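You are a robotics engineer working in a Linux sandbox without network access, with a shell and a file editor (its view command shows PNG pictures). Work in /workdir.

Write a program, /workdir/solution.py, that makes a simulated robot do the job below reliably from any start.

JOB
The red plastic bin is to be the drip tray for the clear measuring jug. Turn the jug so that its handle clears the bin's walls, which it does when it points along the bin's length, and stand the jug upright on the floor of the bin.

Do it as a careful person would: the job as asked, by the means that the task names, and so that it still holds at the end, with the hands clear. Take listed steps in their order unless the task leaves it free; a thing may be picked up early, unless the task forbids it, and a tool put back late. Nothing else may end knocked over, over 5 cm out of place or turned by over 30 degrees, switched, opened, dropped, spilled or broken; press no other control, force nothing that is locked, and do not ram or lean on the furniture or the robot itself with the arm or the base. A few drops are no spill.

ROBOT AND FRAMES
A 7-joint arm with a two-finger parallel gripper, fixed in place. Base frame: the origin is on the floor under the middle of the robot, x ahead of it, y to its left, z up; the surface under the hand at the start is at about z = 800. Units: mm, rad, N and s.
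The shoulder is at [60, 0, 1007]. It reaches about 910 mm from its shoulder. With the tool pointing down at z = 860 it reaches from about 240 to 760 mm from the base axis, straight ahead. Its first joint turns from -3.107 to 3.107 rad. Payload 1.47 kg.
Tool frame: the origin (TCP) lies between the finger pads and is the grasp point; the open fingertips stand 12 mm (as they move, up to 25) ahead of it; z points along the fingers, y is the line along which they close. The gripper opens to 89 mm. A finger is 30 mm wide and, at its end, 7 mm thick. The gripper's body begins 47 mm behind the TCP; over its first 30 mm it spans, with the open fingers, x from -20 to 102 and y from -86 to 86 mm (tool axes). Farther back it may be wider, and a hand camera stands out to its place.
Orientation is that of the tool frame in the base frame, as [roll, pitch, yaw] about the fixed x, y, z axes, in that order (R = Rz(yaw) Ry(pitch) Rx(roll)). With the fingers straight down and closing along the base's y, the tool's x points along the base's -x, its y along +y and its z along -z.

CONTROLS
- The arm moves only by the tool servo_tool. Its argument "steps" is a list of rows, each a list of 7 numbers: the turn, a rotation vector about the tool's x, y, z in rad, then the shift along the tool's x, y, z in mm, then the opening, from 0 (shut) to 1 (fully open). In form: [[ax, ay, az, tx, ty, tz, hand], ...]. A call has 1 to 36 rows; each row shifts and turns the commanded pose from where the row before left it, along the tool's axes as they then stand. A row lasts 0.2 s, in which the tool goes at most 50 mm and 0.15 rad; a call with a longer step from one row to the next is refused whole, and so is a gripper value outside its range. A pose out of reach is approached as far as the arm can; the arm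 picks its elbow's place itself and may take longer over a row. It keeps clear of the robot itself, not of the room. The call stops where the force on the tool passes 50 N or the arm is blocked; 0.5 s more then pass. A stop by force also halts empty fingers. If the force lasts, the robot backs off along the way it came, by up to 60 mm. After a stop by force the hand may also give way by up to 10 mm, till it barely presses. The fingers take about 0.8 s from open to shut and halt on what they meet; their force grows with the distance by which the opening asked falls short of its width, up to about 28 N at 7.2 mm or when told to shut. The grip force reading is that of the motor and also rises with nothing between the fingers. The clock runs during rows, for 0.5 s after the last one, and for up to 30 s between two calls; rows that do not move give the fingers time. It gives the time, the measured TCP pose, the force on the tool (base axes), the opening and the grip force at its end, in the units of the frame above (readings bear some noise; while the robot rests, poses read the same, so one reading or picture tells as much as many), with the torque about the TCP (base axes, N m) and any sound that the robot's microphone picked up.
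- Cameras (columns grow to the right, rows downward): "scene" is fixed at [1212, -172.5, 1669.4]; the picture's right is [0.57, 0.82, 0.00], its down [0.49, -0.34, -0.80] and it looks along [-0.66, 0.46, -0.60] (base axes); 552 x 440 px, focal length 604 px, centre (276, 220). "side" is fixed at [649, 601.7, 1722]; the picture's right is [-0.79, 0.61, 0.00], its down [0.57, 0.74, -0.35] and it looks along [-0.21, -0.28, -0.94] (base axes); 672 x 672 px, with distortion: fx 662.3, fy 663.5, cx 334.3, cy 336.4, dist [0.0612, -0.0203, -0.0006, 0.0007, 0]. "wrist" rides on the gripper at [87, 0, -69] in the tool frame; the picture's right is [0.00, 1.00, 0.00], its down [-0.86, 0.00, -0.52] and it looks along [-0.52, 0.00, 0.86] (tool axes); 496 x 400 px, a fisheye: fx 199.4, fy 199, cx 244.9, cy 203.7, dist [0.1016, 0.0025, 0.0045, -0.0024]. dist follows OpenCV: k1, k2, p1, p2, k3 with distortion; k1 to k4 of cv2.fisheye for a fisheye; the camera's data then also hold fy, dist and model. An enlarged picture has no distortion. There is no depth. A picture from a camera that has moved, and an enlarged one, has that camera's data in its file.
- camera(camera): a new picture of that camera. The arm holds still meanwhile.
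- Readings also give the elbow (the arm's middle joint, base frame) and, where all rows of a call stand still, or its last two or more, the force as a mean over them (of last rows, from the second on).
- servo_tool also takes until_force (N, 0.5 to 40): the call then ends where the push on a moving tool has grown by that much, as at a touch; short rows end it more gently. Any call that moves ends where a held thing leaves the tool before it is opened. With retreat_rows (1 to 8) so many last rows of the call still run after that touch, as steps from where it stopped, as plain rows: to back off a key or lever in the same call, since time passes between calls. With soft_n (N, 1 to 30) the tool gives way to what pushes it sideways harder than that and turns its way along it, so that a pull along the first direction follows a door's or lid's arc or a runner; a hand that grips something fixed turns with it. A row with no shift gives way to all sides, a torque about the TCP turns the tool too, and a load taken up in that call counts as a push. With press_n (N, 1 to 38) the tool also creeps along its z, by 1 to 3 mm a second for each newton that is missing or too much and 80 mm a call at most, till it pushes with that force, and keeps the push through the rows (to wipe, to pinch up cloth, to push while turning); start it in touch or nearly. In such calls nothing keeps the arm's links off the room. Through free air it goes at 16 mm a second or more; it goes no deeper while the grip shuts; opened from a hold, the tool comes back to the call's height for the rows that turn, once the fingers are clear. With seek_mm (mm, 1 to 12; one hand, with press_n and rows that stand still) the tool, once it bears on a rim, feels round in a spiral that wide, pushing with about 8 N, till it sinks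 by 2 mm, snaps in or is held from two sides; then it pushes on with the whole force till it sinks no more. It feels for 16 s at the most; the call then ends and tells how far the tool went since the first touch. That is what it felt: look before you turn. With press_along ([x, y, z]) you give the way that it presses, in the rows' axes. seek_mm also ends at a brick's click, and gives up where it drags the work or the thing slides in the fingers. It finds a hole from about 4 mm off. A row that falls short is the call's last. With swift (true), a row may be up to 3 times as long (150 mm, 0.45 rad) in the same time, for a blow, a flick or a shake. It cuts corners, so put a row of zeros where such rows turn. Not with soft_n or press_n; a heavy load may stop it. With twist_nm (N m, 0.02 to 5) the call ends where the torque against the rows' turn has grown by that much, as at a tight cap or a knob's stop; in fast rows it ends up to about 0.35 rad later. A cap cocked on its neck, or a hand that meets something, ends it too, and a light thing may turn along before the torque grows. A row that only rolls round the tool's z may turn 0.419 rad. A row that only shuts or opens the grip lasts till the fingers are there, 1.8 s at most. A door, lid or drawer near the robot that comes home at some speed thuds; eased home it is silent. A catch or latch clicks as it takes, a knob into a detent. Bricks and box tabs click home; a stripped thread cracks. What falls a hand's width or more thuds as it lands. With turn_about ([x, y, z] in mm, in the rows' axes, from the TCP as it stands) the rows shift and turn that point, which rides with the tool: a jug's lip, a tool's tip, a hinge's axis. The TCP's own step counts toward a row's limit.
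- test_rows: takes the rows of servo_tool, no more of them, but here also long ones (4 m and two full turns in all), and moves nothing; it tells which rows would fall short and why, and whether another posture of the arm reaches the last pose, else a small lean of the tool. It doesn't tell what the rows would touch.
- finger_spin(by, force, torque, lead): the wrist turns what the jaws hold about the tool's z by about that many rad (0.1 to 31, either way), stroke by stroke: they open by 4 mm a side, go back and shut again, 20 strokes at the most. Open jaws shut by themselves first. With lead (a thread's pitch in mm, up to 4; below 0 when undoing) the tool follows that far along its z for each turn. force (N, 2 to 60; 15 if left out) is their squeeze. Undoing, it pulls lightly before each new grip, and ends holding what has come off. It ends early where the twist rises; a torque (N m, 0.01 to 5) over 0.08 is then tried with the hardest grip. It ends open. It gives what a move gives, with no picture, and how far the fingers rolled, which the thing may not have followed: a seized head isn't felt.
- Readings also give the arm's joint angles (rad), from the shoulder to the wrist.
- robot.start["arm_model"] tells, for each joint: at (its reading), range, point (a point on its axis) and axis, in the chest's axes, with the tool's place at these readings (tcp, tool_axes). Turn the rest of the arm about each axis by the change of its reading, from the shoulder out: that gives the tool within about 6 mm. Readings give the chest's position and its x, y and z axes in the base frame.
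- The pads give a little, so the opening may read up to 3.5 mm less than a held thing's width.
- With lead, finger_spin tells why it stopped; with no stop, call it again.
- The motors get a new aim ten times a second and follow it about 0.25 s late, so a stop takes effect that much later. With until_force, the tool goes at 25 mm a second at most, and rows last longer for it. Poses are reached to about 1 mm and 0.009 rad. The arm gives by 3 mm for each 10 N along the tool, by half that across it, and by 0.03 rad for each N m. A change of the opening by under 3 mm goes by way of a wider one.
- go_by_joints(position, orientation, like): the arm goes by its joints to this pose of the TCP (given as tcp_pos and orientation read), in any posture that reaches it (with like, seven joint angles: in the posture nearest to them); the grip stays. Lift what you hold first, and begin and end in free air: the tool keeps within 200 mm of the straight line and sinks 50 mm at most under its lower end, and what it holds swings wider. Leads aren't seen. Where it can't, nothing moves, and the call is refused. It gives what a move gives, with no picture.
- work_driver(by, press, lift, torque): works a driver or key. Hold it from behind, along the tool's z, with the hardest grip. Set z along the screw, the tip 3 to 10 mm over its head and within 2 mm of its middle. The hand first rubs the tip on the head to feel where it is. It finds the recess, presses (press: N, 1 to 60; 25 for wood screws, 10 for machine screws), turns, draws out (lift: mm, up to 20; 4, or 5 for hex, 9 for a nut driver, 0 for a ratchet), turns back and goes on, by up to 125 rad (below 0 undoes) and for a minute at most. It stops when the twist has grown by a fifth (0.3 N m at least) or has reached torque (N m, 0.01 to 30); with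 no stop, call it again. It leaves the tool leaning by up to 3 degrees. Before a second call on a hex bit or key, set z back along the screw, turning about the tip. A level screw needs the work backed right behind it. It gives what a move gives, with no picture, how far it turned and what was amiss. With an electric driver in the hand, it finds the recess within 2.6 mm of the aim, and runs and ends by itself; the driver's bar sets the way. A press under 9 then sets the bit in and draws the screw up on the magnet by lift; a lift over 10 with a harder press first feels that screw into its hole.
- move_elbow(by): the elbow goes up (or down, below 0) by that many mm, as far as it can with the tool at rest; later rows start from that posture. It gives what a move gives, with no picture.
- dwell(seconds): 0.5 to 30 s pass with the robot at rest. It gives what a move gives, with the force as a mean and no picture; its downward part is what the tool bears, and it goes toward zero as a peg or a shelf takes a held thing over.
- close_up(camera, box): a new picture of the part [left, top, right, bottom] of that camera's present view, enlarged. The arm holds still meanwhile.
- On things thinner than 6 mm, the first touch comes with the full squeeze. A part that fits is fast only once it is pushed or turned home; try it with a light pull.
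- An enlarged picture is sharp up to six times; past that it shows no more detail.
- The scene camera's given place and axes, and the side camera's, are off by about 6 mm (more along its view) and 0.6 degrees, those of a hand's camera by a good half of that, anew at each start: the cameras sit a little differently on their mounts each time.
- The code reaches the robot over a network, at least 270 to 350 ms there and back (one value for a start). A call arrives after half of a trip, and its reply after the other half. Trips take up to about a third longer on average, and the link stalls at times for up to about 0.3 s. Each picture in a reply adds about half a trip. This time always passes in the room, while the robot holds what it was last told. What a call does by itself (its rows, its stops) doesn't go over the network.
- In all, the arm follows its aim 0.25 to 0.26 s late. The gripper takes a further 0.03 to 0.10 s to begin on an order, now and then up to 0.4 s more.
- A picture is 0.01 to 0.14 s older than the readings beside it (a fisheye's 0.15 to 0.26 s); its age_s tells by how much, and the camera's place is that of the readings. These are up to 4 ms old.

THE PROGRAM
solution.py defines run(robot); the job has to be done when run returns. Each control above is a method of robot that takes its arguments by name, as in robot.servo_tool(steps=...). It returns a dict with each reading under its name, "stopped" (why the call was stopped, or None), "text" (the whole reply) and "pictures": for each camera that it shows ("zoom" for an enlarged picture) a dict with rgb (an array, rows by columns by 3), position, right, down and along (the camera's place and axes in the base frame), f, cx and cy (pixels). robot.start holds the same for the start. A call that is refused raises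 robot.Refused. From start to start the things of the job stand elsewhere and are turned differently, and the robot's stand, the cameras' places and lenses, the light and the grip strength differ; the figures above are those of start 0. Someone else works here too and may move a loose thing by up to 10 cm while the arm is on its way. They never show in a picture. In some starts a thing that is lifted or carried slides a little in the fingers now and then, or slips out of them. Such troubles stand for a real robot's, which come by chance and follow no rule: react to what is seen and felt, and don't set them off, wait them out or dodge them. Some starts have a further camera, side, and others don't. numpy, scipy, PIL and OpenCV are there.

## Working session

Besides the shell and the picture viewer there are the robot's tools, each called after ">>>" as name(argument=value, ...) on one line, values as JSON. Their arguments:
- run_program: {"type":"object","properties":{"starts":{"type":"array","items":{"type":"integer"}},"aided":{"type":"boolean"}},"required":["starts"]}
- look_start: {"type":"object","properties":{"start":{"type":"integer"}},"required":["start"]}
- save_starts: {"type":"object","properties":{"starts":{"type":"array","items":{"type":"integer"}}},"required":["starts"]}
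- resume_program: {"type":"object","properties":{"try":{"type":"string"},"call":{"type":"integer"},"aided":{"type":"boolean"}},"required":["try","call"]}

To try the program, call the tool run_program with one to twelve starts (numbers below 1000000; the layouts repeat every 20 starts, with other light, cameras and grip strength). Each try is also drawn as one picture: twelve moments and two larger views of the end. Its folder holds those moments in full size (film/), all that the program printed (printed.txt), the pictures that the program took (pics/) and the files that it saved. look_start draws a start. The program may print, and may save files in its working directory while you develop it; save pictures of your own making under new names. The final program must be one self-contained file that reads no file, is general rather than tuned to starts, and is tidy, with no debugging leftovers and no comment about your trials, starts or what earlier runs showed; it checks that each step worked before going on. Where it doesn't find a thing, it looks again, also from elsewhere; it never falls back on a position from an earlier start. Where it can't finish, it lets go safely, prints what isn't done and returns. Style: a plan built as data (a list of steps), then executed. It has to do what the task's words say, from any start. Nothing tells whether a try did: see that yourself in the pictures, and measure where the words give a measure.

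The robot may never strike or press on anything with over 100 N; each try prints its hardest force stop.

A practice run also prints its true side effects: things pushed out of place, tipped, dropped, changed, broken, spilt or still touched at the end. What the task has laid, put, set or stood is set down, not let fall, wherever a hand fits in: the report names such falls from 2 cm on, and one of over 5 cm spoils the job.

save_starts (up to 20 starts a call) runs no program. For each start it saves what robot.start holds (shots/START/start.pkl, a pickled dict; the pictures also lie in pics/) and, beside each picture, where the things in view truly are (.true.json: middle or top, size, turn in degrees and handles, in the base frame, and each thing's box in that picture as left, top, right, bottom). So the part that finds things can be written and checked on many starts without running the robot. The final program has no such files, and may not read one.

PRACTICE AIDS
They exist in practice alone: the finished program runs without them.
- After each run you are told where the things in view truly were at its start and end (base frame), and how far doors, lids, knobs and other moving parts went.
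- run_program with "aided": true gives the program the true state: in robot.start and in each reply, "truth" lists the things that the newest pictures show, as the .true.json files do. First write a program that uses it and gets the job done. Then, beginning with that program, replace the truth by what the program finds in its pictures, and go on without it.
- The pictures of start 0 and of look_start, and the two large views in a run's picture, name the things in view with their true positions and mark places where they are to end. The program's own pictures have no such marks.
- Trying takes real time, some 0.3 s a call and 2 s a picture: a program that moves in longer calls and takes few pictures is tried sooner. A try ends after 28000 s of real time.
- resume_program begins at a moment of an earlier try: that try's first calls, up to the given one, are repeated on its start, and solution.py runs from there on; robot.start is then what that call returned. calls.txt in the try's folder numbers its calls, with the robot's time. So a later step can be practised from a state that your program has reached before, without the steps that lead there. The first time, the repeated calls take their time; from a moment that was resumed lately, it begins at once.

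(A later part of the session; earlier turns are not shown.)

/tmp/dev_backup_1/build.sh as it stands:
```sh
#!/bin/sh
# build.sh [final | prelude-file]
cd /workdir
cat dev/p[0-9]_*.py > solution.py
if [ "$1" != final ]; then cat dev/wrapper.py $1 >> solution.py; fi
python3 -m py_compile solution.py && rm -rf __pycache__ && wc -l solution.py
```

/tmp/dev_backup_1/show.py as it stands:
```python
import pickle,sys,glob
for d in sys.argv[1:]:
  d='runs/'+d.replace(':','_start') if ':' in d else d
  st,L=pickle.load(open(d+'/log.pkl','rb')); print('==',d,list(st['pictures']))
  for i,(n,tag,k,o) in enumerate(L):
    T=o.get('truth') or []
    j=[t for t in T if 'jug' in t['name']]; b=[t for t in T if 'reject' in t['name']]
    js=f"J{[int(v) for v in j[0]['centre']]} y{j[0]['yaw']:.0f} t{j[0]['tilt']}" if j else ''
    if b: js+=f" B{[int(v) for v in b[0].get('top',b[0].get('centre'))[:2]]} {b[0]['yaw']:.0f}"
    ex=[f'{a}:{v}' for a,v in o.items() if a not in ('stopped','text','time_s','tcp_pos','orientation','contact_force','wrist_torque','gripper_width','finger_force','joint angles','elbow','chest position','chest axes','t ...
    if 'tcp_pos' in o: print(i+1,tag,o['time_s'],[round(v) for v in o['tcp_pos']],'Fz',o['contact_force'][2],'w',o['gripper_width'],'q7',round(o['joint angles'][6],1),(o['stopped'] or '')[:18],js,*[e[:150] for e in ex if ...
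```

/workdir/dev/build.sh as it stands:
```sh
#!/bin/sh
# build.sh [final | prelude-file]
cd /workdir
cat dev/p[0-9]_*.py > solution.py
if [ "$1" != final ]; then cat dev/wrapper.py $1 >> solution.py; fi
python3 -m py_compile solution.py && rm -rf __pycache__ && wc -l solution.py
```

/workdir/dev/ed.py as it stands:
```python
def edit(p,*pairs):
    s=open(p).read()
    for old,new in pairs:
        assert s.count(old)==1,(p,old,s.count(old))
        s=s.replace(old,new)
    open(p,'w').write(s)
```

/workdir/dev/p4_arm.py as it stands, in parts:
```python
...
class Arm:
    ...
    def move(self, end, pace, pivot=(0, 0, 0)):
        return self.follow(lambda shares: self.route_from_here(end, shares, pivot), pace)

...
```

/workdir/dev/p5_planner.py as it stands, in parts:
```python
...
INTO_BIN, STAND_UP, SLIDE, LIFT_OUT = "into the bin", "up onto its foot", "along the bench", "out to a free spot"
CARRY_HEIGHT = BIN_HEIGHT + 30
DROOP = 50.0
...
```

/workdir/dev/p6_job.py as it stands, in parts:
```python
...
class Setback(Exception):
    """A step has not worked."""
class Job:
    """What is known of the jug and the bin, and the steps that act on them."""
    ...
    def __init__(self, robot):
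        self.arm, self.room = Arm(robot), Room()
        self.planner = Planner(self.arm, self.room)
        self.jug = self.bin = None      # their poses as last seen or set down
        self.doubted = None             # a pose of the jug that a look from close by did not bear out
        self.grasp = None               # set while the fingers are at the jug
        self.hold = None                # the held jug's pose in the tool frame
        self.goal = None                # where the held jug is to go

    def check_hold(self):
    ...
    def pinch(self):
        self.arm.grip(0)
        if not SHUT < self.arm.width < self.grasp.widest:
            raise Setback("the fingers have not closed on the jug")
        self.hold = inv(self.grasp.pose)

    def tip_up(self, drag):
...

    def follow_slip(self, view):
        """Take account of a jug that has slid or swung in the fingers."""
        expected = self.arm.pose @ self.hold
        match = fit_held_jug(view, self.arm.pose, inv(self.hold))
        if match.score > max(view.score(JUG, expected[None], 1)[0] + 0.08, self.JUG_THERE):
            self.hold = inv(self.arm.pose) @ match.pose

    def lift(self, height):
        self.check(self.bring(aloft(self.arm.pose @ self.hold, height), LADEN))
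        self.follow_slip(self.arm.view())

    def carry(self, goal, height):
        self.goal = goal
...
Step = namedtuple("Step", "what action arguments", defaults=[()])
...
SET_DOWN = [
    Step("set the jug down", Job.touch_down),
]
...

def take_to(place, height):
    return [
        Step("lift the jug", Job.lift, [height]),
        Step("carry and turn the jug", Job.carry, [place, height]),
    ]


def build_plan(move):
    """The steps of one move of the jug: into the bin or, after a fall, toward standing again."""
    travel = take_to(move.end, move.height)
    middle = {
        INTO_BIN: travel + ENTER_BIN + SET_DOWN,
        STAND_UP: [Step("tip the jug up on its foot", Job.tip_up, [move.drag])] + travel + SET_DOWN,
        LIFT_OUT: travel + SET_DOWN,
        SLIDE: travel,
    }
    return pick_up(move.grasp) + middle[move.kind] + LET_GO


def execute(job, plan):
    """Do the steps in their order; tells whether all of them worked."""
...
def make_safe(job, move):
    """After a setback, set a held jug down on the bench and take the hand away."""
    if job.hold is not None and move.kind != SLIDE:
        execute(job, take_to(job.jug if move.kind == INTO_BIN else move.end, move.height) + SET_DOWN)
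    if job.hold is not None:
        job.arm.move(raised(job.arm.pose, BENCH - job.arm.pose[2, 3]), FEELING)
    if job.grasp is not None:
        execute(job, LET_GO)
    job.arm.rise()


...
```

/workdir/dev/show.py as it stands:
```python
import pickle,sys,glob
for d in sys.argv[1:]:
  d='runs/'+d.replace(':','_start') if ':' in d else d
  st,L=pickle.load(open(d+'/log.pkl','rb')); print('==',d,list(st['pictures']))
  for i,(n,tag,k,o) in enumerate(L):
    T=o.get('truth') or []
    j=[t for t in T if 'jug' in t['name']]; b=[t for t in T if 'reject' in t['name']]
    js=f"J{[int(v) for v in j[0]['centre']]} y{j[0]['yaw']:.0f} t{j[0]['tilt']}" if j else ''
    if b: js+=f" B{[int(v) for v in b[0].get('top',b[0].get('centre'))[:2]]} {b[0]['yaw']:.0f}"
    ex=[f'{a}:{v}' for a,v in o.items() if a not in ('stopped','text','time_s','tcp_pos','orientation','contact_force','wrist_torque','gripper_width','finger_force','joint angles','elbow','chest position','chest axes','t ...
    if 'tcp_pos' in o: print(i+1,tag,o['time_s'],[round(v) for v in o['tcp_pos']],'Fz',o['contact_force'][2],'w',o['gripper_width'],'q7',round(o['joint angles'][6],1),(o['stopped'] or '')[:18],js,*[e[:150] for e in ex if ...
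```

View /workdir/runs/017_start9/film.png

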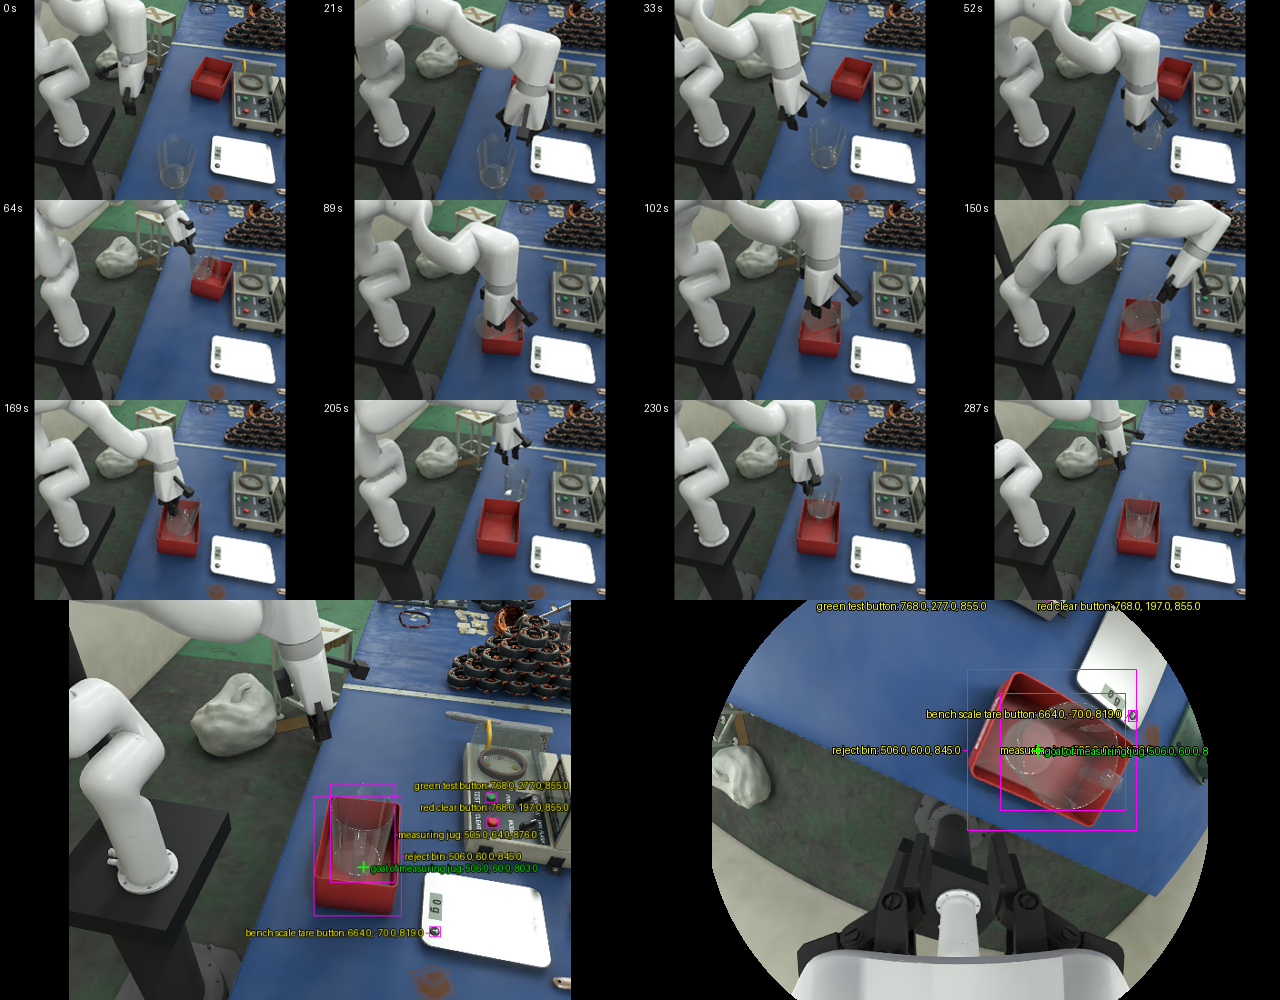

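```bash
cd /workdir; python3 - <<'E'
exec(open('dev/ed.py').read())
edit('dev/p6_job.py',
('''        self.goal = None                # where the held jug is to go
''','''        self.pinched = None             # the opening that the pinch first read
        self.goal = None                # where the held jug is to go
'''),
('''        self.hold = inv(self.grasp.pose)
''','''        self.hold, self.pinched = inv(self.grasp.pose), self.arm.width
'''),
('''    def follow_slip(self, view):
        """Take account of a jug that has slid or swung in the fingers."""
        expected = self.arm.pose @ self.hold
''','''    def follow_slip(self, view=None):
        """Take account of a jug that has slid or swung in the fingers."""
        view, expected = view or self.arm.view(), self.arm.pose @ self.hold
'''),
('''            self.hold = inv(self.arm.pose) @ match.pose

''','''            self.hold = inv(self.arm.pose) @ match.pose
        elif match.score < self.JUG_THERE and abs(self.arm.width - self.pinched) > 1:
            raise Setback("the jug has shifted far in the fingers")

'''),
('''LADEN))
        self.follow_slip(self.arm.view())
''','''LADEN))
'''),
('''def take_to(place, height):
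    return [
        Step("lift the jug", Job.lift, [height]),
''','''def take_to(place, height, *checks):
    return [
        Step("lift the jug", Job.lift, [height]),
        *checks,
'''),
('''    travel = take_to(move.end, move.height)
''','''    by_handle = take_to(move.end, move.height)
    by_rim = take_to(move.end, move.height, Step("see how the jug hangs", Job.follow_slip))
'''),
('INTO_BIN: travel +','INTO_BIN: by_rim +'),('[move.drag])] + travel +','[move.drag])] + by_rim +'),('LIFT_OUT: travel','LIFT_OUT: by_handle'),('SLIDE: travel','SLIDE: by_handle'),
('''    if job.hold is not None and move.kind != SLIDE:
        execute(job, take_to(job.jug if move.kind == INTO_BIN else move.end, move.height) + SET_DOWN)
''','''    if job.hold is not None and move.kind != SLIDE:
        place, height = (job.jug, CARRY_HEIGHT + DROOP) if move.kind == INTO_BIN else (move.end, move.height)
        execute(job, take_to(place, height) + SET_DOWN)
'''))
E
dev/build.sh; sed -n '/^class Job/,$p' dev/p6_job.py | sed -n 95,250p
```

```text
1105 solution.py

    def pinch(self):
        self.arm.grip(0)
        if not SHUT < self.arm.width < self.grasp.widest:
            raise Setback("the fingers have not closed on the jug")
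        self.hold, self.pinched = inv(self.grasp.pose), self.arm.width

    def tip_up(self, drag):
        jug = self.arm.pose @ self.hold
        self.check(self.arm.follow(lambda shares: tipping(jug, drag, shares) @ inv(self.hold), WARY))

    def follow_slip(self, view=None):
        """Take account of a jug that has slid or swung in the fingers."""
        view, expected = view or self.arm.view(), self.arm.pose @ self.hold
        match = fit_held_jug(view, self.arm.pose, inv(self.hold))
        if match.score > max(view.score(JUG, expected[None], 1)[0] + 0.08, self.JUG_THERE):
            self.hold = inv(self.arm.pose) @ match.pose
        elif match.score < self.JUG_THERE and abs(self.arm.width - self.pinched) > 1:
            raise Setback("the jug has shifted far in the fingers")

    def lift(self, height):
        self.check(self.bring(aloft(self.arm.pose @ self.hold, height), LADEN))

    def carry(self, goal, height):
        self.goal = goal
        self.check(self.bring(aloft(goal, height), LADEN if height > BIN_HEIGHT else WARY))

    def line_up(self):
        """Look at the bin past the jug, and correct until the jug hangs right over its place."""
        for _ in range(5):
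            view = self.arm.view()
            self.follow_slip(view)
            seen = self.spot_bin(view)
            if not seen and not any(map(self.spot_bin, map(self.arm.view, self.arm.cameras[1:]))):
                raise Setback("the bin is not to be seen")
            places = places_in_bin(self.bin)
            costs = self.planner.strain(raised(places @ inv(self.hold), CARRY_HEIGHT))
            goal = places[np.argmin(costs + [2 * gap(place, self.goal)[1] for place in places])]
            distance, angle = gap(aloft(goal, CARRY_HEIGHT), self.arm.pose @ self.hold)
            self.carry(goal, CARRY_HEIGHT)
            if seen and distance < 12 and angle < 0.12:
                return
        raise Setback("the jug does not come to hang over the bin")

    def lower(self):
        self.check(self.bring(raised(self.goal, 30), WARY))

    def touch_down(self):
        """Go down till something takes the jug's weight; a touch that comes early has to come again."""
        for _ in range(3):
            self.bring(raised(self.goal, -15), FEELING)
            self.check_hold()
            if not self.arm.reading["stopped"]:
                raise Setback("nothing takes the jug's weight")
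            if (self.arm.pose @ self.hold)[2, 3] < self.goal[2, 3] + 8:
                return

    def let_go(self):
        if self.hold is not None:
            self.jug, self.hold = self.arm.pose @ self.hold, None
        grasp, self.grasp = self.grasp, None
        if self.arm.opening == 0 and self.arm.width > SHUT:
            self.arm.grip(min(grasp.opening, 0.4))
        self.check(self.arm.move(self.arm.pose @ inv(grasp.pose) @ grasp.ready, WARY))
        self.arm.rise()


# ---------------------------------------------------------------- the plan

Step = namedtuple("Step", "what action arguments", defaults=[()])

MOST_MOVES = 15

SURVEY = [
    Step("find the jug", Job.find_jug),
    Step("find the bin", Job.find_bin),
]
ENTER_BIN = [
    Step("line the jug up with the bin", Job.line_up),
    Step("lower the jug into the bin", Job.lower),
]
SET_DOWN = [
    Step("set the jug down", Job.touch_down),
]
LET_GO = [
    Step("let go and take the hand away", Job.let_go),
]


def pick_up(grasp):
    return [
        Step("bring the hand to the jug", Job.approach, [grasp]),
        Step("put the fingers in place", Job.reach_in, [grasp]),
        Step("pinch the jug", Job.pinch),
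    ]


def take_to(place, height, *checks):
    return [
        Step("lift the jug", Job.lift, [height]),
        *checks,
        Step("carry and turn the jug", Job.carry, [place, height]),
    ]


def build_plan(move):
    """The steps of one move of the jug: into the bin or, after a fall, toward standing again."""
    by_handle = take_to(move.end, move.height)
    by_rim = take_to(move.end, move.height, Step("see how the jug hangs", Job.follow_slip))
    middle = {
        INTO_BIN: by_rim + ENTER_BIN + SET_DOWN,
        STAND_UP: [Step("tip the jug up on its foot", Job.tip_up, [move.drag])] + by_rim + SET_DOWN,
        LIFT_OUT: by_handle + SET_DOWN,
        SLIDE: by_handle,
    }
    return pick_up(move.grasp) + middle[move.kind] + LET_GO


def execute(job, plan):
    """Do the steps in their order; tells whether all of them worked."""
    for step in plan:
        try:
            step.action(job, *step.arguments)
        except (Setback, job.arm.robot.Refused) as trouble:
            print(f"Could not {step.what}: {trouble}.")
            return False
    return True


def make_safe(job, move):
    """After a setback, set a held jug down on the bench and take the hand away."""
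    if job.hold is not None and move.kind != SLIDE:
        place, height = (job.jug, CARRY_HEIGHT + DROOP) if move.kind == INTO_BIN else (move.end, move.height)
        execute(job, take_to(place, height) + SET_DOWN)
    if job.hold is not None:
        job.arm.move(raised(job.arm.pose, BENCH - job.arm.pose[2, 3]), FEELING)
    if job.grasp is not None:
        execute(job, LET_GO)
    job.arm.rise()


def run(robot):
    job = Job(robot)
    for moves_left in range(MOST_MOVES, -1, -1):
        if not execute(job, SURVEY):
            break
        if stands_in_bin(job.jug, job.bin):
            print("Done: the jug stands in the bin, its handle along the bin's length.")
            return
        move = job.planner.choose(job.jug, job.bin) if moves_left else None
        if move is None:
            print("No way is left to move the jug.")
            break
        print(f"Moving the jug {move.kind}.")
        if not execute(job, build_plan(move)):
            make_safe(job, move)
```

>>> run_program(starts=[100,101,102,103,104,105,106,107,108,109,110,111], aided=true)

```text
start 100: the program ran to its end; ended at 70 s after 27 calls; force stops 0; side effects: none; picture: runs/018_start100/film.png
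truly, at the start (base frame, mm): measuring jug middle [600.0, 232.0, 872.0], turned -157.0 degrees; reject bin top [464.0, 593.0, 803.0], turned 80.0 degrees; reject bin middle [464.0, 593.0, 845.0], turned 80.0 degrees
truly, at the end (base frame, mm): measuring jug middle [466.0, 589.0, 876.0], turned 169.0 degrees; reject bin top [464.0, 593.0, 803.0], turned 80.0 degrees; reject bin middle [464.0, 593.0, 845.0], turned 80.0 degrees
truly, parts that move: red clear button slides from 0 (shut) to 4 (open) mm: -0 at the start, -0 to -0 on the way, -0 at the end; green test button slides from 0 (shut) to 4 (open) mm: -0 at the start, -0 to -0 on the way, -0 at the end; bench scale tare button slides from 0 (shut) to 2 (open) mm: -0 at the start, -0 to -0 on the way, -0 at the end; tester mode dial turns from -35 (shut) to 35 (open) degrees: -35 at the start, -35 to -35 on the way, -35 at the end; tester power dial turns from -35 (shut) to 35 (open) degrees: -35 at the start, -35 to -35 on the way, -35 at the end; tester guard lid turns from 0 (shut) to 92 (open) degrees: -0 at the start, -0 to -0 on the way, -0 at the end; coil former turns from 0 (shut) to 360 (open) degrees: 0 at the start, 0 to 0 on the way, 0 at the end
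Moving the jug into the bin.
Done: the jug stands in the bin, its handle along the bin's length.

start 101: the program ran to its end; ended at 344 s after 71 calls; force stops 0; side effects: jug tipped; jug on the floor; picture: runs/018_start101/film.png
truly, at the start (base frame, mm): measuring jug middle [451.0, -137.0, 872.0], turned -91.0 degrees; reject bin top [427.0, 554.0, 803.0], turned -155.0 degrees; reject bin middle [427.0, 554.0, 845.0], turned -155.0 degrees; green test button middle [768.0, 277.0, 855.0], slid to -0.0 (shut 0.0, open 4.0); tester guard lid middle [802.0, 405.0, 898.0], turned to -0.0 degrees (shut 0.0, open 92.0); red clear button middle [768.0, 197.0, 855.0], slid to -0.0 (shut 0.0, open 4.0)
truly, at the end (base frame, mm): measuring jug middle [217.0, 350.0, 72.0], turned -76.0 degrees; reject bin top [427.0, 554.0, 803.0], turned -155.0 degrees; reject bin middle [427.0, 554.0, 845.0], turned -155.0 degrees
truly, parts that move: green test button slides from 0 (shut) to 4 (open) mm: -0 at the start, -0 to -0 on the way, -0 at the end; tester guard lid turns from 0 (shut) to 92 (open) degrees: -0 at the start, -0 to -0 on the way, -0 at the end; red clear button slides from 0 (shut) to 4 (open) mm: -0 at the start, -0 to -0 on the way, -0 at the end; bench scale tare button slides from 0 (shut) to 2 (open) mm: -0 at the start, -0 to -0 on the way, -0 at the end; coil former turns from 0 (shut) to 360 (open) degrees: 0 at the start, 0 to 0 on the way, 0 at the end; counter reset button slides from 0 (shut) to 4 (open) mm: -0 at the start, -0 to -0 on the way, -0 at the end; winder crank turns from 0 (shut) to 360 (open) degrees: 0 at the start, 0 to 0 on the way, 0 at the end; tester power dial turns from -35 (shut) to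 35 (open) degrees: -35 at the start, -35 to -35 on the way, -35 at the end
Moving the jug into the bin.
Could not lift the jug: the jug has slipped out.
Moving the jug into the bin.
Could not carry and turn the jug: the jug has slipped out.
Could not find the jug: the jug is not to be seen.
Not done: the jug was not seen standing in the bin with its handle along the bin's length.

start 102: the program ran to its end; ended at 376 s after 114 calls; force stops 0; side effects: none; picture: runs/018_start102/film.png
truly, at the start (base frame, mm): measuring jug middle [486.0, 11.0, 872.0], turned -157.0 degrees; reject bin top [508.0, 347.0, 803.0], turned -7.0 degrees; reject bin middle [508.0, 347.0, 845.0], turned -7.0 degrees
truly, at the end (base frame, mm): measuring jug middle [506.0, 351.0, 876.0], turned 86.0 degrees; reject bin top [507.0, 355.0, 803.0], turned -5.0 degrees; reject bin middle [507.0, 355.0, 845.0], turned -5.0 degrees; green test button middle [768.0, 327.0, 855.0], slid to -0.0 (shut 0.0, open 4.0); red clear button middle [768.0, 247.0, 855.0], slid to -0.0 (shut 0.0, open 4.0); tester guard lid middle [802.0, 455.0, 898.0], turned to -0.0 degrees (shut 0.0, open 92.0); tester power dial middle [838.0, 327.0, 859.0], turned to -35.0 degrees (shut -35.0, open 35.0); tester mode dial middle [838.0, 247.0, 859.0], turned to -35.0 degrees (shut -35.0, open 35.0)
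truly, parts that move: bench scale tare button slides from 0 (shut) to 2 (open) mm: -0 at the start, -0 to -0 on the way, -0 at the end; coil former turns from 0 (shut) to 360 (open) degrees: 0 at the start, 0 to 0 on the way, 0 at the end; counter reset button slides from 0 (shut) to 4 (open) mm: -0 at the start, -0 to -0 on the way, -0 at the end; red clear button slides from 0 (shut) to 4 (open) mm: -0 at the start, -0 to -0 on the way, -0 at the end; tester mode dial turns from -35 (shut) to 35 (open) degrees: -35 at the start, -35 to -35 on the way, -35 at the end; green test button slides from 0 (shut) to 4 (open) mm: -0 at the start, -0 to -0 on the way, -0 at the end; tester power dial turns from -35 (shut) to 35 (open) degrees: -35 at the start, -35 to -35 on the way, -35 at the end; tester guard lid turns from 0 (shut) to 92 (open) degrees: -0 at the start, -0 to -0 on the way, -0 at the end
Moving the jug into the bin.
Could not carry and turn the jug: the jug has slipped out.
Moving the jug along the bench.
Could not carry and turn the jug: stopped in row 8: the force on the tool changed by as much as was asked; the commanded pose now lies on the row's line, as far along as the tool got.
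Moving the jug out to a free spot.
Moving the jug up onto its foot.
Moving the jug into the bin.
Done: the jug stands in the bin, its handle along the bin's length.

start 103: the program ran to its end; ended at 86 s after 35 calls; force stops 0; side effects: none; picture: runs/018_start103/film.png
truly, at the start (base frame, mm): measuring jug middle [418.0, -16.0, 872.0], turned -141.0 degrees; reject bin top [402.0, 316.0, 803.0], turned 90.0 degrees; bench scale tare button middle [614.0, -20.0, 819.0], slid to -0.0 (shut 0.0, open 2.0); reject bin middle [402.0, 316.0, 845.0], turned 90.0 degrees; bench scale middle [700.0, 35.0, 809.0], turned -90.0 degrees; coil former middle [700.0, -235.0, 930.0], turned to 0.0 degrees (shut 0.0, open 360.0)
truly, at the end (base frame, mm): measuring jug middle [405.0, 317.0, 876.0], turned 179.0 degrees; reject bin top [402.0, 316.0, 803.0], turned 90.0 degrees; reject bin middle [402.0, 316.0, 845.0], turned 90.0 degrees; red clear button middle [718.0, 247.0, 855.0], slid to -0.0 (shut 0.0, open 4.0); green test button middle [718.0, 327.0, 855.0], slid to -0.0 (shut 0.0, open 4.0)
truly, parts that move: bench scale tare button slides from 0 (shut) to 2 (open) mm: -0 at the start, -0 to -0 on the way, -0 at the end; coil former turns from 0 (shut) to 360 (open) degrees: 0 at the start, 0 to 0 on the way, 0 at the end; red clear button slides from 0 (shut) to 4 (open) mm: -0 at the start, -0 to -0 on the way, -0 at the end; winder crank turns from 0 (shut) to 360 (open) degrees: 0 at the start, 0 to 0 on the way, 0 at the end; tester mode dial turns from -35 (shut) to 35 (open) degrees: -35 at the start, -35 to -35 on the way, -35 at the end; green test button slides from 0 (shut) to 4 (open) mm: -0 at the start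, -0 to -0 on the way, -0 at the end; tester guard lid turns from 0 (shut) to 92 (open) degrees: -0 at the start, -0 to -0 on the way, -0 at the end
Moving the jug into the bin.
Could not bring the hand to the jug: the jug is not seen where it was.
Moving the jug into the bin.
Done: the jug stands in the bin, its handle along the bin's length.

start 104: the program ran to its end; ended at 73 s after 27 calls; force stops 0; side effects: none; picture: runs/018_start104/film.png
truly, at the start (base frame, mm): measuring jug middle [453.0, 102.0, 872.0], turned -59.0 degrees; reject bin top [508.0, 545.0, 803.0], turned -153.0 degrees; bench scale tare button middle [664.0, -20.0, 819.0], slid to -0.0 (shut 0.0, open 2.0); bench scale middle [750.0, 35.0, 809.0], turned -90.0 degrees; red clear button middle [768.0, 247.0, 855.0], slid to -0.0 (shut 0.0, open 4.0)
truly, at the end (base frame, mm): measuring jug middle [510.0, 540.0, 876.0], turned 115.0 degrees; reject bin top [508.0, 545.0, 803.0], turned -153.0 degrees; reject bin middle [508.0, 545.0, 845.0], turned -153.0 degrees; green test button middle [768.0, 327.0, 855.0], slid to -0.0 (shut 0.0, open 4.0); tester guard lid middle [802.0, 455.0, 898.0], turned to -0.0 degrees (shut 0.0, open 92.0); red clear button middle [768.0, 247.0, 855.0], slid to -0.0 (shut 0.0, open 4.0)
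truly, parts that move: bench scale tare button slides from 0 (shut) to 2 (open) mm: -0 at the start, -0 to -0 on the way, -0 at the end; red clear button slides from 0 (shut) to 4 (open) mm: -0 at the start, -0 to -0 on the way, -0 at the end; green test button slides from 0 (shut) to 4 (open) mm: -0 at the start, -0 to -0 on the way, -0 at the end; tester mode dial turns from -35 (shut) to 35 (open) degrees: -35 at the start, -35 to -35 on the way, -35 at the end; tester power dial turns from -35 (shut) to 35 (open) degrees: -35 at the start, -35 to -35 on the way, -35 at the end; tester guard lid turns from 0 (shut) to 92 (open) degrees: -0 at the start, -0 to -0 on the way, -0 at the end
Moving the jug into the bin.
Done: the jug stands in the bin, its handle along the bin's length.

start 105: the program ran to its end; ended at 69 s after 27 calls; force stops 0; side effects: none; picture: runs/018_start105/film.png
truly, at the start (base frame, mm): measuring jug middle [455.0, -98.0, 872.0], turned 148.0 degrees; reject bin top [580.0, 312.0, 803.0], turned 154.0 degrees; bench scale tare button middle [664.0, -20.0, 819.0], slid to -0.0 (shut 0.0, open 2.0); reject bin middle [580.0, 312.0, 845.0], turned 154.0 degrees
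truly, at the end (base frame, mm): measuring jug middle [585.0, 315.0, 876.0], turned -118.0 degrees; reject bin top [580.0, 312.0, 803.0], turned 154.0 degrees; reject bin middle [580.0, 312.0, 845.0], turned 154.0 degrees; green test button middle [768.0, 327.0, 855.0], slid to -0.0 (shut 0.0, open 4.0); red clear button middle [768.0, 247.0, 855.0], slid to -0.0 (shut 0.0, open 4.0); tester guard lid middle [802.0, 455.0, 898.0], turned to -0.0 degrees (shut 0.0, open 92.0); tester power dial middle [838.0, 327.0, 859.0], turned to -35.0 degrees (shut -35.0, open 35.0); tester mode dial middle [838.0, 247.0, 859.0], turned to -35.0 degrees (shut -35.0, open 35.0); bench scale tare button middle [664.0, -20.0, 819.0], slid to -0.0 (shut 0.0, open 2.0); bench scale middle [750.0, 35.0, 809.0], turned -90.0 degrees
truly, parts that move: bench scale tare button slides from 0 (shut) to 2 (open) mm: -0 at the start, -0 to -0 on the way, -0 at the end; coil former turns from 0 (shut) to 360 (open) degrees: 0 at the start, 0 to 0 on the way, 0 at the end; green test button slides from 0 (shut) to 4 (open) mm: -0 at the start, -0 to -0 on the way, -0 at the end; red clear button slides from 0 (shut) to 4 (open) mm: -0 at the start, -0 to -0 on the way, -0 at the end; tester guard lid turns from 0 (shut) to 92 (open) degrees: -0 at the start, -0 to -0 on the way, -0 at the end; tester power dial turns from -35 (shut) to 35 (open) degrees: -35 at the start, -35 to -35 on the way, -35 at the end; tester mode dial turns from -35 (shut) to 35 (open) degrees: -35 at the start, -35 to -35 on the way, -35 at the end
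Moving the jug into the bin.
Done: the jug stands in the bin, its handle along the bin's length.

start 106: the program ran to its end; ended at 71 s after 27 calls; force stops 0; side effects: none; picture: runs/018_start106/film.png
truly, at the start (base frame, mm): measuring jug middle [537.0, -147.0, 872.0], turned 49.0 degrees; reject bin top [624.0, 261.0, 803.0], turned -132.0 degrees; reject bin middle [624.0, 261.0, 845.0], turned -132.0 degrees
truly, at the end (base frame, mm): measuring jug middle [618.0, 264.0, 876.0], turned -38.0 degrees; reject bin top [624.0, 261.0, 803.0], turned -132.0 degrees; reject bin middle [624.0, 261.0, 845.0], turned -132.0 degrees; green test button middle [818.0, 227.0, 855.0], slid to -0.0 (shut 0.0, open 4.0); red clear button middle [818.0, 147.0, 855.0], slid to -0.0 (shut 0.0, open 4.0); tester guard lid middle [852.0, 355.0, 898.0], turned to -0.0 degrees (shut 0.0, open 92.0); tester power dial middle [888.0, 227.0, 859.0], turned to -35.0 degrees (shut -35.0, open 35.0); tester mode dial middle [888.0, 147.0, 859.0], turned to -35.0 degrees (shut -35.0, open 35.0)
truly, parts that move: bench scale tare button slides from 0 (shut) to 2 (open) mm: -0 at the start, -0 to -0 on the way, -0 at the end; coil former turns from 0 (shut) to 360 (open) degrees: 0 at the start, 0 to 0 on the way, 0 at the end; counter reset button slides from 0 (shut) to 4 (open) mm: -0 at the start, -0 to -0 on the way, -0 at the end; winder crank turns from 0 (shut) to 360 (open) degrees: 0 at the start, 0 to 0 on the way, 0 at the end; red clear button slides from 0 (shut) to 4 (open) mm: -0 at the start, -0 to -0 on the way, -0 at the end; green test button slides from 0 (shut) to 4 (open) mm: -0 at the start, -0 to -0 on the way,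 -0 at the end; tester guard lid turns from 0 (shut) to 92 (open) degrees: -0 at the start, -0 to -0 on the way, -0 at the end; tester power dial turns from -35 (shut) to 35 (open) degrees: -35 at the start, -35 to -35 on the way, -35 at the end
Moving the jug into the bin.
Done: the jug stands in the bin, its handle along the bin's length.

start 107: the program ran to its end; ended at 67 s after 27 calls; force stops 0; side effects: none; picture: runs/018_start107/film.png
truly, at the start (base frame, mm): measuring jug middle [404.0, 88.0, 872.0], turned -105.0 degrees; reject bin top [426.0, 344.0, 803.0], turned -16.0 degrees; reject bin middle [426.0, 344.0, 845.0], turned -16.0 degrees
truly, at the end (base frame, mm): measuring jug middle [428.0, 345.0, 876.0], turned -103.0 degrees; reject bin top [426.0, 344.0, 803.0], turned -16.0 degrees; reject bin middle [426.0, 344.0, 845.0], turned -16.0 degrees; green test button middle [718.0, 277.0, 855.0], slid to -0.0 (shut 0.0, open 4.0); red clear button middle [718.0, 197.0, 855.0], slid to -0.0 (shut 0.0, open 4.0); tester guard lid middle [752.0, 405.0, 898.0], turned to -0.0 degrees (shut 0.0, open 92.0)
truly, parts that move: bench scale tare button slides from 0 (shut) to 2 (open) mm: -0 at the start, -0 to -0 on the way, -0 at the end; red clear button slides from 0 (shut) to 4 (open) mm: -0 at the start, -0 to -0 on the way, -0 at the end; green test button slides from 0 (shut) to 4 (open) mm: -0 at the start, -0 to -0 on the way, -0 at the end; tester mode dial turns from -35 (shut) to 35 (open) degrees: -35 at the start, -35 to -35 on the way, -35 at the end; tester power dial turns from -35 (shut) to 35 (open) degrees: -35 at the start, -35 to -35 on the way, -35 at the end; tester guard lid turns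 from 0 (shut) to 92 (open) degrees: -0 at the start, -0 to -0 on the way, -0 at the end; coil former turns from 0 (shut) to 360 (open) degrees: 0 at the start, 0 to 0 on the way, 0 at the end
Moving the jug into the bin.
Done: the jug stands in the bin, its handle along the bin's length.

start 108: the program ran to its end; ended at 103 s after 31 calls; force stops 0; side effects: none; picture: runs/018_start108/film.png
truly, at the start (base frame, mm): measuring jug middle [481.0, 128.0, 872.0], turned 161.0 degrees; reject bin top [610.0, 362.0, 803.0], turned 167.0 degrees; reject bin middle [610.0, 362.0, 845.0], turned 167.0 degrees
truly, at the end (base frame, mm): measuring jug middle [611.0, 364.0, 876.0], turned -105.0 degrees; reject bin top [610.0, 362.0, 803.0], turned 167.0 degrees; reject bin middle [610.0, 362.0, 845.0], turned 167.0 degrees; tester guard lid middle [802.0, 405.0, 898.0], turned to -0.0 degrees (shut 0.0, open 92.0); green test button middle [768.0, 277.0, 855.0], slid to -0.0 (shut 0.0, open 4.0); red clear button middle [768.0, 197.0, 855.0], slid to -0.0 (shut 0.0, open 4.0)
truly, parts that move: bench scale tare button slides from 0 (shut) to 2 (open) mm: -0 at the start, -0 to -0 on the way, -0 at the end; red clear button slides from 0 (shut) to 4 (open) mm: -0 at the start, -0 to -0 on the way, -0 at the end; green test button slides from 0 (shut) to 4 (open) mm: -0 at the start, -0 to -0 on the way, -0 at the end; tester mode dial turns from -35 (shut) to 35 (open) degrees: -35 at the start, -35 to -35 on the way, -35 at the end; tester power dial turns from -35 (shut) to 35 (open) degrees: -35 at the start, -35 to -35 on the way, -35 at the end; tester guard lid turns from 0 (shut) to 92 (open) degrees: -0 at the start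, -0 to -0 on the way, -0 at the end
Moving the jug into the bin.
Done: the jug stands in the bin, its handle along the bin's length.

start 109: the program ran to its end; ended at 104 s after 42 calls; force stops 0; side effects: none; picture: runs/018_start109/film.png
truly, at the start (base frame, mm): measuring jug middle [526.0, -146.0, 872.0], turned -71.0 degrees; reject bin top [616.0, 411.0, 803.0], turned 167.0 degrees; coil former middle [750.0, -285.0, 930.0], turned to 0.0 degrees (shut 0.0, open 360.0); counter reset button middle [750.0, -370.0, 980.0], slid to -0.0 (shut 0.0, open 4.0); bench scale tare button middle [664.0, -70.0, 819.0], slid to -0.0 (shut 0.0, open 2.0)
truly, at the end (base frame, mm): measuring jug middle [617.0, 416.0, 876.0], turned -102.0 degrees; reject bin top [616.0, 411.0, 803.0], turned 167.0 degrees; reject bin middle [616.0, 411.0, 845.0], turned 167.0 degrees; green test button middle [768.0, 277.0, 855.0], slid to -0.0 (shut 0.0, open 4.0); tester guard lid middle [802.0, 405.0, 898.0], turned to -0.0 degrees (shut 0.0, open 92.0); red clear button middle [768.0, 197.0, 855.0], slid to -0.0 (shut 0.0, open 4.0); tester power dial middle [838.0, 277.0, 859.0], turned to -35.0 degrees (shut -35.0, open 35.0); tester mode dial middle [838.0, 197.0, 859.0], turned to -35.0 degrees (shut -35.0, open 35.0)
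truly, parts that move: coil former turns from 0 (shut) to 360 (open) degrees: 0 at the start, 0 to 0 on the way, 0 at the end; counter reset button slides from 0 (shut) to 4 (open) mm: -0 at the start, -0 to -0 on the way, -0 at the end; bench scale tare button slides from 0 (shut) to 2 (open) mm: -0 at the start, -0 to -0 on the way, -0 at the end; red clear button slides from 0 (shut) to 4 (open) mm: -0 at the start, -0 to -0 on the way, -0 at the end; winder crank turns from 0 (shut) to 360 (open) degrees: 0 at the start, 0 to 0 on the way, 0 at the end; feed spool turns from 0 (shut) to 360 (open) degrees: 0 at the start, 0 to 0 on the way, 0 at the end; tester mode dial turns from -35 (shut) to 35 (open) degrees: -35 at the start, -35 to -35 on the way, -35 at the end; green test button slides from 0 (shut) to 4 (open) mm: -0 at the start, -0 to -0 on the way, -0 at the end
Moving the jug into the bin.
Could not lift the jug: the jug has slipped out.
Moving the jug into the bin.
Done: the jug stands in the bin, its handle along the bin's length.

start 110: the program ran to its end; ended at 69 s after 27 calls; force stops 0; side effects: none; picture: runs/018_start110/film.png
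truly, at the start (base frame, mm): measuring jug middle [508.0, 94.0, 872.0], turned 171.0 degrees; reject bin top [433.0, 311.0, 803.0], turned -17.0 degrees; reject bin middle [433.0, 311.0, 845.0], turned -17.0 degrees; red clear button middle [768.0, 147.0, 855.0], slid to -0.0 (shut 0.0, open 4.0); bench scale tare button middle [664.0, -120.0, 819.0], slid to -0.0 (shut 0.0, open 2.0); green test button middle [768.0, 227.0, 855.0], slid to -0.0 (shut 0.0, open 4.0); bench scale middle [750.0, -65.0, 809.0], turned -90.0 degrees; tester mode dial middle [838.0, 147.0, 859.0], turned to -35.0 degrees (shut -35.0, open 35.0); tester power dial middle [838.0, 227.0, 859.0], turned to -35.0 degrees (shut -35.0, open 35.0)
truly, at the end (base frame, mm): measuring jug middle [435.0, 314.0, 876.0], turned -108.0 degrees; reject bin top [433.0, 311.0, 803.0], turned -17.0 degrees; reject bin middle [433.0, 311.0, 845.0], turned -17.0 degrees; green test button middle [768.0, 227.0, 855.0], slid to -0.0 (shut 0.0, open 4.0)
truly, parts that move: red clear button slides from 0 (shut) to 4 (open) mm: -0 at the start, -0 to -0 on the way, -0 at the end; bench scale tare button slides from 0 (shut) to 2 (open) mm: -0 at the start, -0 to -0 on the way, -0 at the end; green test button slides from 0 (shut) to 4 (open) mm: -0 at the start, -0 to -0 on the way, -0 at the end; tester mode dial turns from -35 (shut) to 35 (open) degrees: -35 at the start, -35 to -35 on the way, -35 at the end; tester power dial turns from -35 (shut) to 35 (open) degrees: -35 at the start, -35 to -35 on the way, -35 at the end; tester guard lid turns from 0 (shut) to 92 (open) degrees: -0 at the start, -0 to -0 on the way, -0 at the end
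Moving the jug into the bin.
Done: the jug stands in the bin, its handle along the bin's length.

start 111: the program ran to its end; ended at 68 s after 27 calls; force stops 0; side effects: none; picture: runs/018_start111/film.png
truly, at the start (base frame, mm): measuring jug middle [426.0, 148.0, 872.0], turned -179.0 degrees; reject bin top [446.0, 542.0, 803.0], turned -116.0 degrees; reject bin middle [446.0, 542.0, 845.0], turned -116.0 degrees
truly, at the end (base frame, mm): measuring jug middle [450.0, 540.0, 876.0], turned 152.0 degrees; reject bin top [446.0, 542.0, 803.0], turned -116.0 degrees; reject bin middle [446.0, 542.0, 845.0], turned -116.0 degrees; tester guard lid middle [752.0, 455.0, 898.0], turned to -0.0 degrees (shut 0.0, open 92.0); green test button middle [718.0, 327.0, 855.0], slid to -0.0 (shut 0.0, open 4.0); red clear button middle [718.0, 247.0, 855.0], slid to -0.0 (shut 0.0, open 4.0)
truly, parts that move: bench scale tare button slides from 0 (shut) to 2 (open) mm: -0 at the start, -0 to -0 on the way, -0 at the end; red clear button slides from 0 (shut) to 4 (open) mm: -0 at the start, -0 to -0 on the way, -0 at the end; green test button slides from 0 (shut) to 4 (open) mm: -0 at the start, -0 to -0 on the way, -0 at the end; tester mode dial turns from -35 (shut) to 35 (open) degrees: -35 at the start, -35 to -35 on the way, -35 at the end; coil former turns from 0 (shut) to 360 (open) degrees: 0 at the start, 0 to 0 on the way, 0 at the end; tester power dial turns from -35 (shut) to 35 (open) degrees: -35 at the start, -35 to -35 on the way, -35 at the end; tester guard lid turns from 0 (shut) to 92 (open) degrees: -0 at the start, -0 to -0 on the way, -0 at the end
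Moving the jug into the bin.
Done: the jug stands in the bin, its handle along the bin's length.
```

```bash
cd /workdir; python3 dev/show.py 018:101 | cut -c1-130 | sed -n 1,26p; python3 dev/show.py 018:102 | cut -c1-130 | sed -n 2,12p;  python3 dev/show.py 018:109 | cut -c1-130 | sed -n 2,12p; grep -v "again\|fit_bin" runs/018_start102/debug.txt | cut -c1-140; grep search runs/018_start108/debug.txt
```

```text
== runs/018_start101 ['scene', 'wrist', 'side']
4 find_jug 14.0 [380, -94, 1065] Fz 0.1 w 88.6 q7 0.0  J[451, -137, 872] y-91 t0 B[427, 554] -155
8 approach 22.1 [506, -121, 1041] Fz -0.1 w 48.6 q7 1.4  J[451, -137, 872] y-91 t0 B[427, 554] -155
9 approach 25.1 [506, -121, 994] Fz -0.6 w 48.6 q7 1.5  J[451, -137, 872] y-91 t0 B[427, 554] -155
11 reach_in 28.0 [507, -120, 993] Fz -0.8 w 48.6 q7 1.5  J[451, -137, 872] y-91 t0 B[427, 554] -155
12 reach_in 32.1 [507, -119, 920] Fz -0.7 w 48.6 q7 1.5  J[451, -137, 872] y-91 t0 B[427, 554] -155
14 pinch 35.5 [507, -120, 920] Fz 0.3 w 6.3 q7 1.5  J[452, -137, 873] y-90 t0 B[427, 554] -155
15 lift 37.8 [508, -119, 1037] Fz 0.1 w 0.0 q7 1.4 stopped in row 6:  J[454, -136, 872] y-93 t0 B[427, 554] -155
19 find_jug 46.6 [386, -99, 1064] Fz 0.1 w 0.0 q7 0.1  J[454, -136, 872] y-93 t0 B[427, 554] -155
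23 approach 55.4 [404, -101, 1042] Fz -0.7 w 49.1 q7 -1.4  J[454, -136, 872] y-93 t0 B[427, 554] -155
24 approach 58.4 [403, -99, 992] Fz 0.2 w 49.1 q7 -1.4  J[454, -136, 872] y-93 t0 B[427, 554] -155
26 reach_in 61.3 [403, -101, 994] Fz 0.3 w 49.1 q7 -1.4  J[454, -136, 872] y-93 t0 B[427, 554] -155
27 reach_in 65.3 [403, -102, 918] Fz -0.2 w 49.1 q7 -1.4  J[454, -136, 872] y-93 t0 B[427, 554] -155
29 pinch 68.7 [403, -102, 919] Fz -0.1 w 6.1 q7 -1.4  J[454, -135, 873] y-93 t0 B[427, 554] -155
30 lift 70.7 [402, -102, 1040] Fz -2.9 w 6.1 q7 -1.4  J[454, -135, 994] y-93 t0 B[427, 554] -155
32 carry 77.0 [380, 229, 1036] Fz -0.3 w 0.0 q7 -0.9 stopped in row 16: J[226, 293, 182] y-37 t156 B[427, 554] -155 heard:thud, th
36 find_jug 110.9 [409, 423, 1067] Fz -0.1 w 0.0 q7 0.0  J[217, 350, 72] y-76 t180 B[427, 554] -155
38 find_jug 114.7 [488, 342, 1065] Fz -0.2 w 0.0 q7 0.0  J[217, 350, 72] y-76 t180 B[427, 554] -155
40 find_jug 117.7 [310, 489, 1063] Fz 0.0 w 0.0 q7 0.0  J[217, 350, 72] y-76 t180 B[427, 554] -155
42 find_jug 151.6 [453, 110, 1066] Fz -0.2 w 0.0 q7 -0.0  J[217, 350, 72] y-76 t180 B[427, 554] -155
46 find_jug 186.2 [399, 433, 1065] Fz -1.0 w 0.0 q7 0.0  J[217, 350, 72] y-76 t180 B[427, 554] -155
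48 find_jug 190.0 [480, 353, 1064] Fz -0.6 w 0.0 q7 0.0  J[217, 350, 72] y-76 t180 B[427, 554] -155
50 find_jug 193.0 [300, 492, 1065] Fz 0.3 w 0.0 q7 0.0  J[217, 350, 72] y-76 t180 B[427, 554] -155
52 find_jug 228.5 [419, -196, 1061] Fz 0.5 w 0.0 q7 0.2  J[217, 350, 72] y-76 t180 B[427, 554] -155
56 find_jug 264.9 [389, 440, 1064] Fz 0.2 w 0.0 q7 0.0  J[217, 350, 72] y-76 t180 B[427, 554] -155
58 find_jug 268.7 [474, 361, 1065] Fz -0.1 w 0.0 q7 0.0  J[217, 350, 72] y-76 t180 B[427, 554] -155
4 find_jug 13.3 [431, 15, 1066] Fz 0.6 w 88.8 q7 -0.0  J[486, 11, 872] y-157 t0 B[508, 347] -7
8 approach 20.2 [522, -35, 1042] Fz 0.4 w 48.6 q7 -0.6  J[486, 11, 872] y-157 t0 B[508, 347] -7
9 approach 23.3 [518, -37, 992] Fz -0.5 w 48.6 q7 -0.6  J[486, 11, 872] y-157 t0 B[508, 347] -7
11 reach_in 26.1 [521, -36, 994] Fz 0.2 w 48.6 q7 -0.6  J[486, 11, 872] y-157 t0 B[508, 347] -7
12 reach_in 30.2 [521, -36, 918] Fz 0.5 w 48.6 q7 -0.6  J[486, 11, 872] y-157 t0 B[508, 347] -7
14 pinch 33.5 [521, -37, 918] Fz -0.2 w 6.0 q7 -0.6  J[488, 10, 873] y-159 t0 B[508, 347] -7
15 lift 35.8 [521, -36, 1040] Fz -1.3 w 6.0 q7 -0.6  J[488, 10, 995] y-159 t0 B[508, 347] -7
17 carry 41.0 [550, 150, 1039] Fz -0.5 w 0.4 q7 -0.8 stopped in row 11: J[631, 144, 867] y-77 t86 B[507, 355] -5 heard:thud
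21 find_jug 75.0 [562, 130, 1065] Fz 0.7 w 0.4 q7 0.0  J[631, 144, 867] y-77 t86 B[507, 355] -5
23 find_jug 78.8 [578, 18, 1065] Fz 0.6 w 0.4 q7 -0.0  J[631, 144, 867] y-77 t86 B[507, 355] -5
25 find_jug 81.8 [520, 240, 1065] Fz -0.1 w 0.4 q7 -0.0  J[631, 144, 867] y-77 t86 B[507, 355] -5
4 find_jug 13.3 [451, -113, 1066] Fz -0.2 w 88.9 q7 0.0  J[526, -146, 872] y-71 t0 B[616, 411] 167
8 approach 20.9 [574, -111, 1042] Fz -0.5 w 49.0 q7 1.2  J[526, -146, 872] y-71 t0 B[616, 411] 167
9 approach 24.0 [573, -113, 993] Fz -0.1 w 49.0 q7 1.2  J[526, -146, 872] y-71 t0 B[616, 411] 167
11 reach_in 26.9 [574, -113, 993] Fz -0.5 w 49.0 q7 1.2  J[526, -146, 872] y-71 t0 B[616, 411] 167
12 reach_in 30.9 [574, -112, 918] Fz -0.2 w 49.0 q7 1.2  J[526, -146, 872] y-71 t0 B[616, 411] 167
14 pinch 34.3 [575, -112, 918] Fz -0.4 w 6.1 q7 1.2  J[528, -145, 873] y-71 t0 B[616, 411] 167
15 lift 36.8 [573, -112, 1038] Fz -0.2 w 0.2 q7 1.2 stopped in row 6:  J[525, -147, 872] y-70 t0 B[616, 411] 167
19 find_jug 45.2 [451, -112, 1065] Fz -0.9 w 0.2 q7 0.0  J[525, -147, 872] y-70 t0 B[616, 411] 167
23 approach 51.7 [492, -182, 1040] Fz 0.2 w 49.1 q7 0.1  J[525, -147, 872] y-70 t0 B[616, 411] 167
24 approach 54.8 [492, -180, 992] Fz 0.3 w 49.1 q7 0.1  J[525, -147, 872] y-70 t0 B[616, 411] 167
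26 reach_in 57.7 [492, -182, 993] Fz -0.6 w 49.1 q7 0.1  J[525, -147, 872] y-70 t0 B[616, 411] 167
  [5] search_jug 1v 0.61 [499.0, 16.0, 800.0] yaw -157 tilt 0 (1s)
  [7] move h120 d0 grasp 137 cost 0.3 effort 0.0+0.0 lean 11>11 end [512.0, 360.0, 804.0] yaw -97 tilt 0 ok True 
Moving the jug into the bin.
  [16] fit_held_jug 0.24 nominal 0.13 gap [3.16 0.03] (2s)
Could not carry and turn the jug: the jug has slipped out.
  [22] search_jug 1v 0.18 [694.0, 87.0, 800.0] yaw 113 tilt 0 (1s)
  [26] search_jug 3v 0.40 [561.0, 129.0, 849.0] yaw -76 tilt 86 (10s)
  [26] search_jug 3v 0.26 [569.0, 132.0, 848.0] yaw -120 tilt 73 (24s)
  [28] move h4 d0 grasp 206 cost 8.0 effort 1.5+0.6 lean 54>54 end [470.0, -8.0, 851.0] yaw 175 tilt 86 ok True 
Moving the jug along the bench.
Could not carry and turn the jug: stopped in row 8: the force on the tool changed by as much as was asked; the commanded pose now lies on th
  [43] search_jug 1v 0.19 [689.0, 80.0, 800.0] yaw 131 tilt 0 (1s)
  [47] search_jug 3v 0.43 [570.0, 85.0, 849.0] yaw -67 tilt 83 (11s)
  [49] move h170 d0 grasp 198 cost 8.0 effort 1.6+1.5 lean 74>74 end [457.0, -16.0, 851.0] yaw -72 tilt 86 ok True 
Moving the jug out to a free spot.
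  [68] search_jug 1v 0.15 [564.0, -52.0, 800.0] yaw 30 tilt 0 (1s)
  [72] search_jug 3v 0.42 [518.0, -122.0, 851.0] yaw -35 tilt 87 (10s)
  [72] search_jug 3v 0.42 [518.0, -122.0, 851.0] yaw -35 tilt 87 (24s)
  [74] move h8 d90 grasp 29 cost 6.7 effort 8.5+6.7 lean 82>52 end [544.0, -87.0, 800.0] yaw -12 tilt 0 ok True 
Moving the jug up onto its foot.
  [85] fit_held_jug 0.26 nominal 0.08 gap [4.8  0.04] (2s)
  [92] search_jug 1v 0.47 [544.0, -88.0, 800.0] yaw -14 tilt 0 (1s)
  [94] move h120 d0 grasp 45 cost 0.3 effort 0.0+0.0 lean 11>11 end [507.0, 333.0, 804.0] yaw 85 tilt 0 ok True 
Moving the jug into the bin.
  [103] fit_held_jug 0.36 nominal 0.05 gap [10.34  0.13] (2s)
  [105] fit_held_jug 0.31 nominal 0.21 gap [5.83 0.03] (2s)
  [113] search_jug 1v 0.43 [506.0, 336.0, 800.0] yaw 85 tilt 0 (1s)
Done: the jug stands in the bin, its handle along the bin's length.
  [5] search_jug 1v 0.57 [496.0, 123.0, 800.0] yaw 161 tilt 0 (1s)
  [26] search_jug 1v 0.42 [615.0, 379.0, 800.0] yaw -105 tilt 0 (1s)
  [30] search_jug 3v 0.40 [615.0, 380.0, 800.0] yaw -105 tilt 0 (10s)
  [30] search_jug 3v 0.21 [652.0, 380.0, 808.0] yaw -104 tilt 16 (24s)
```

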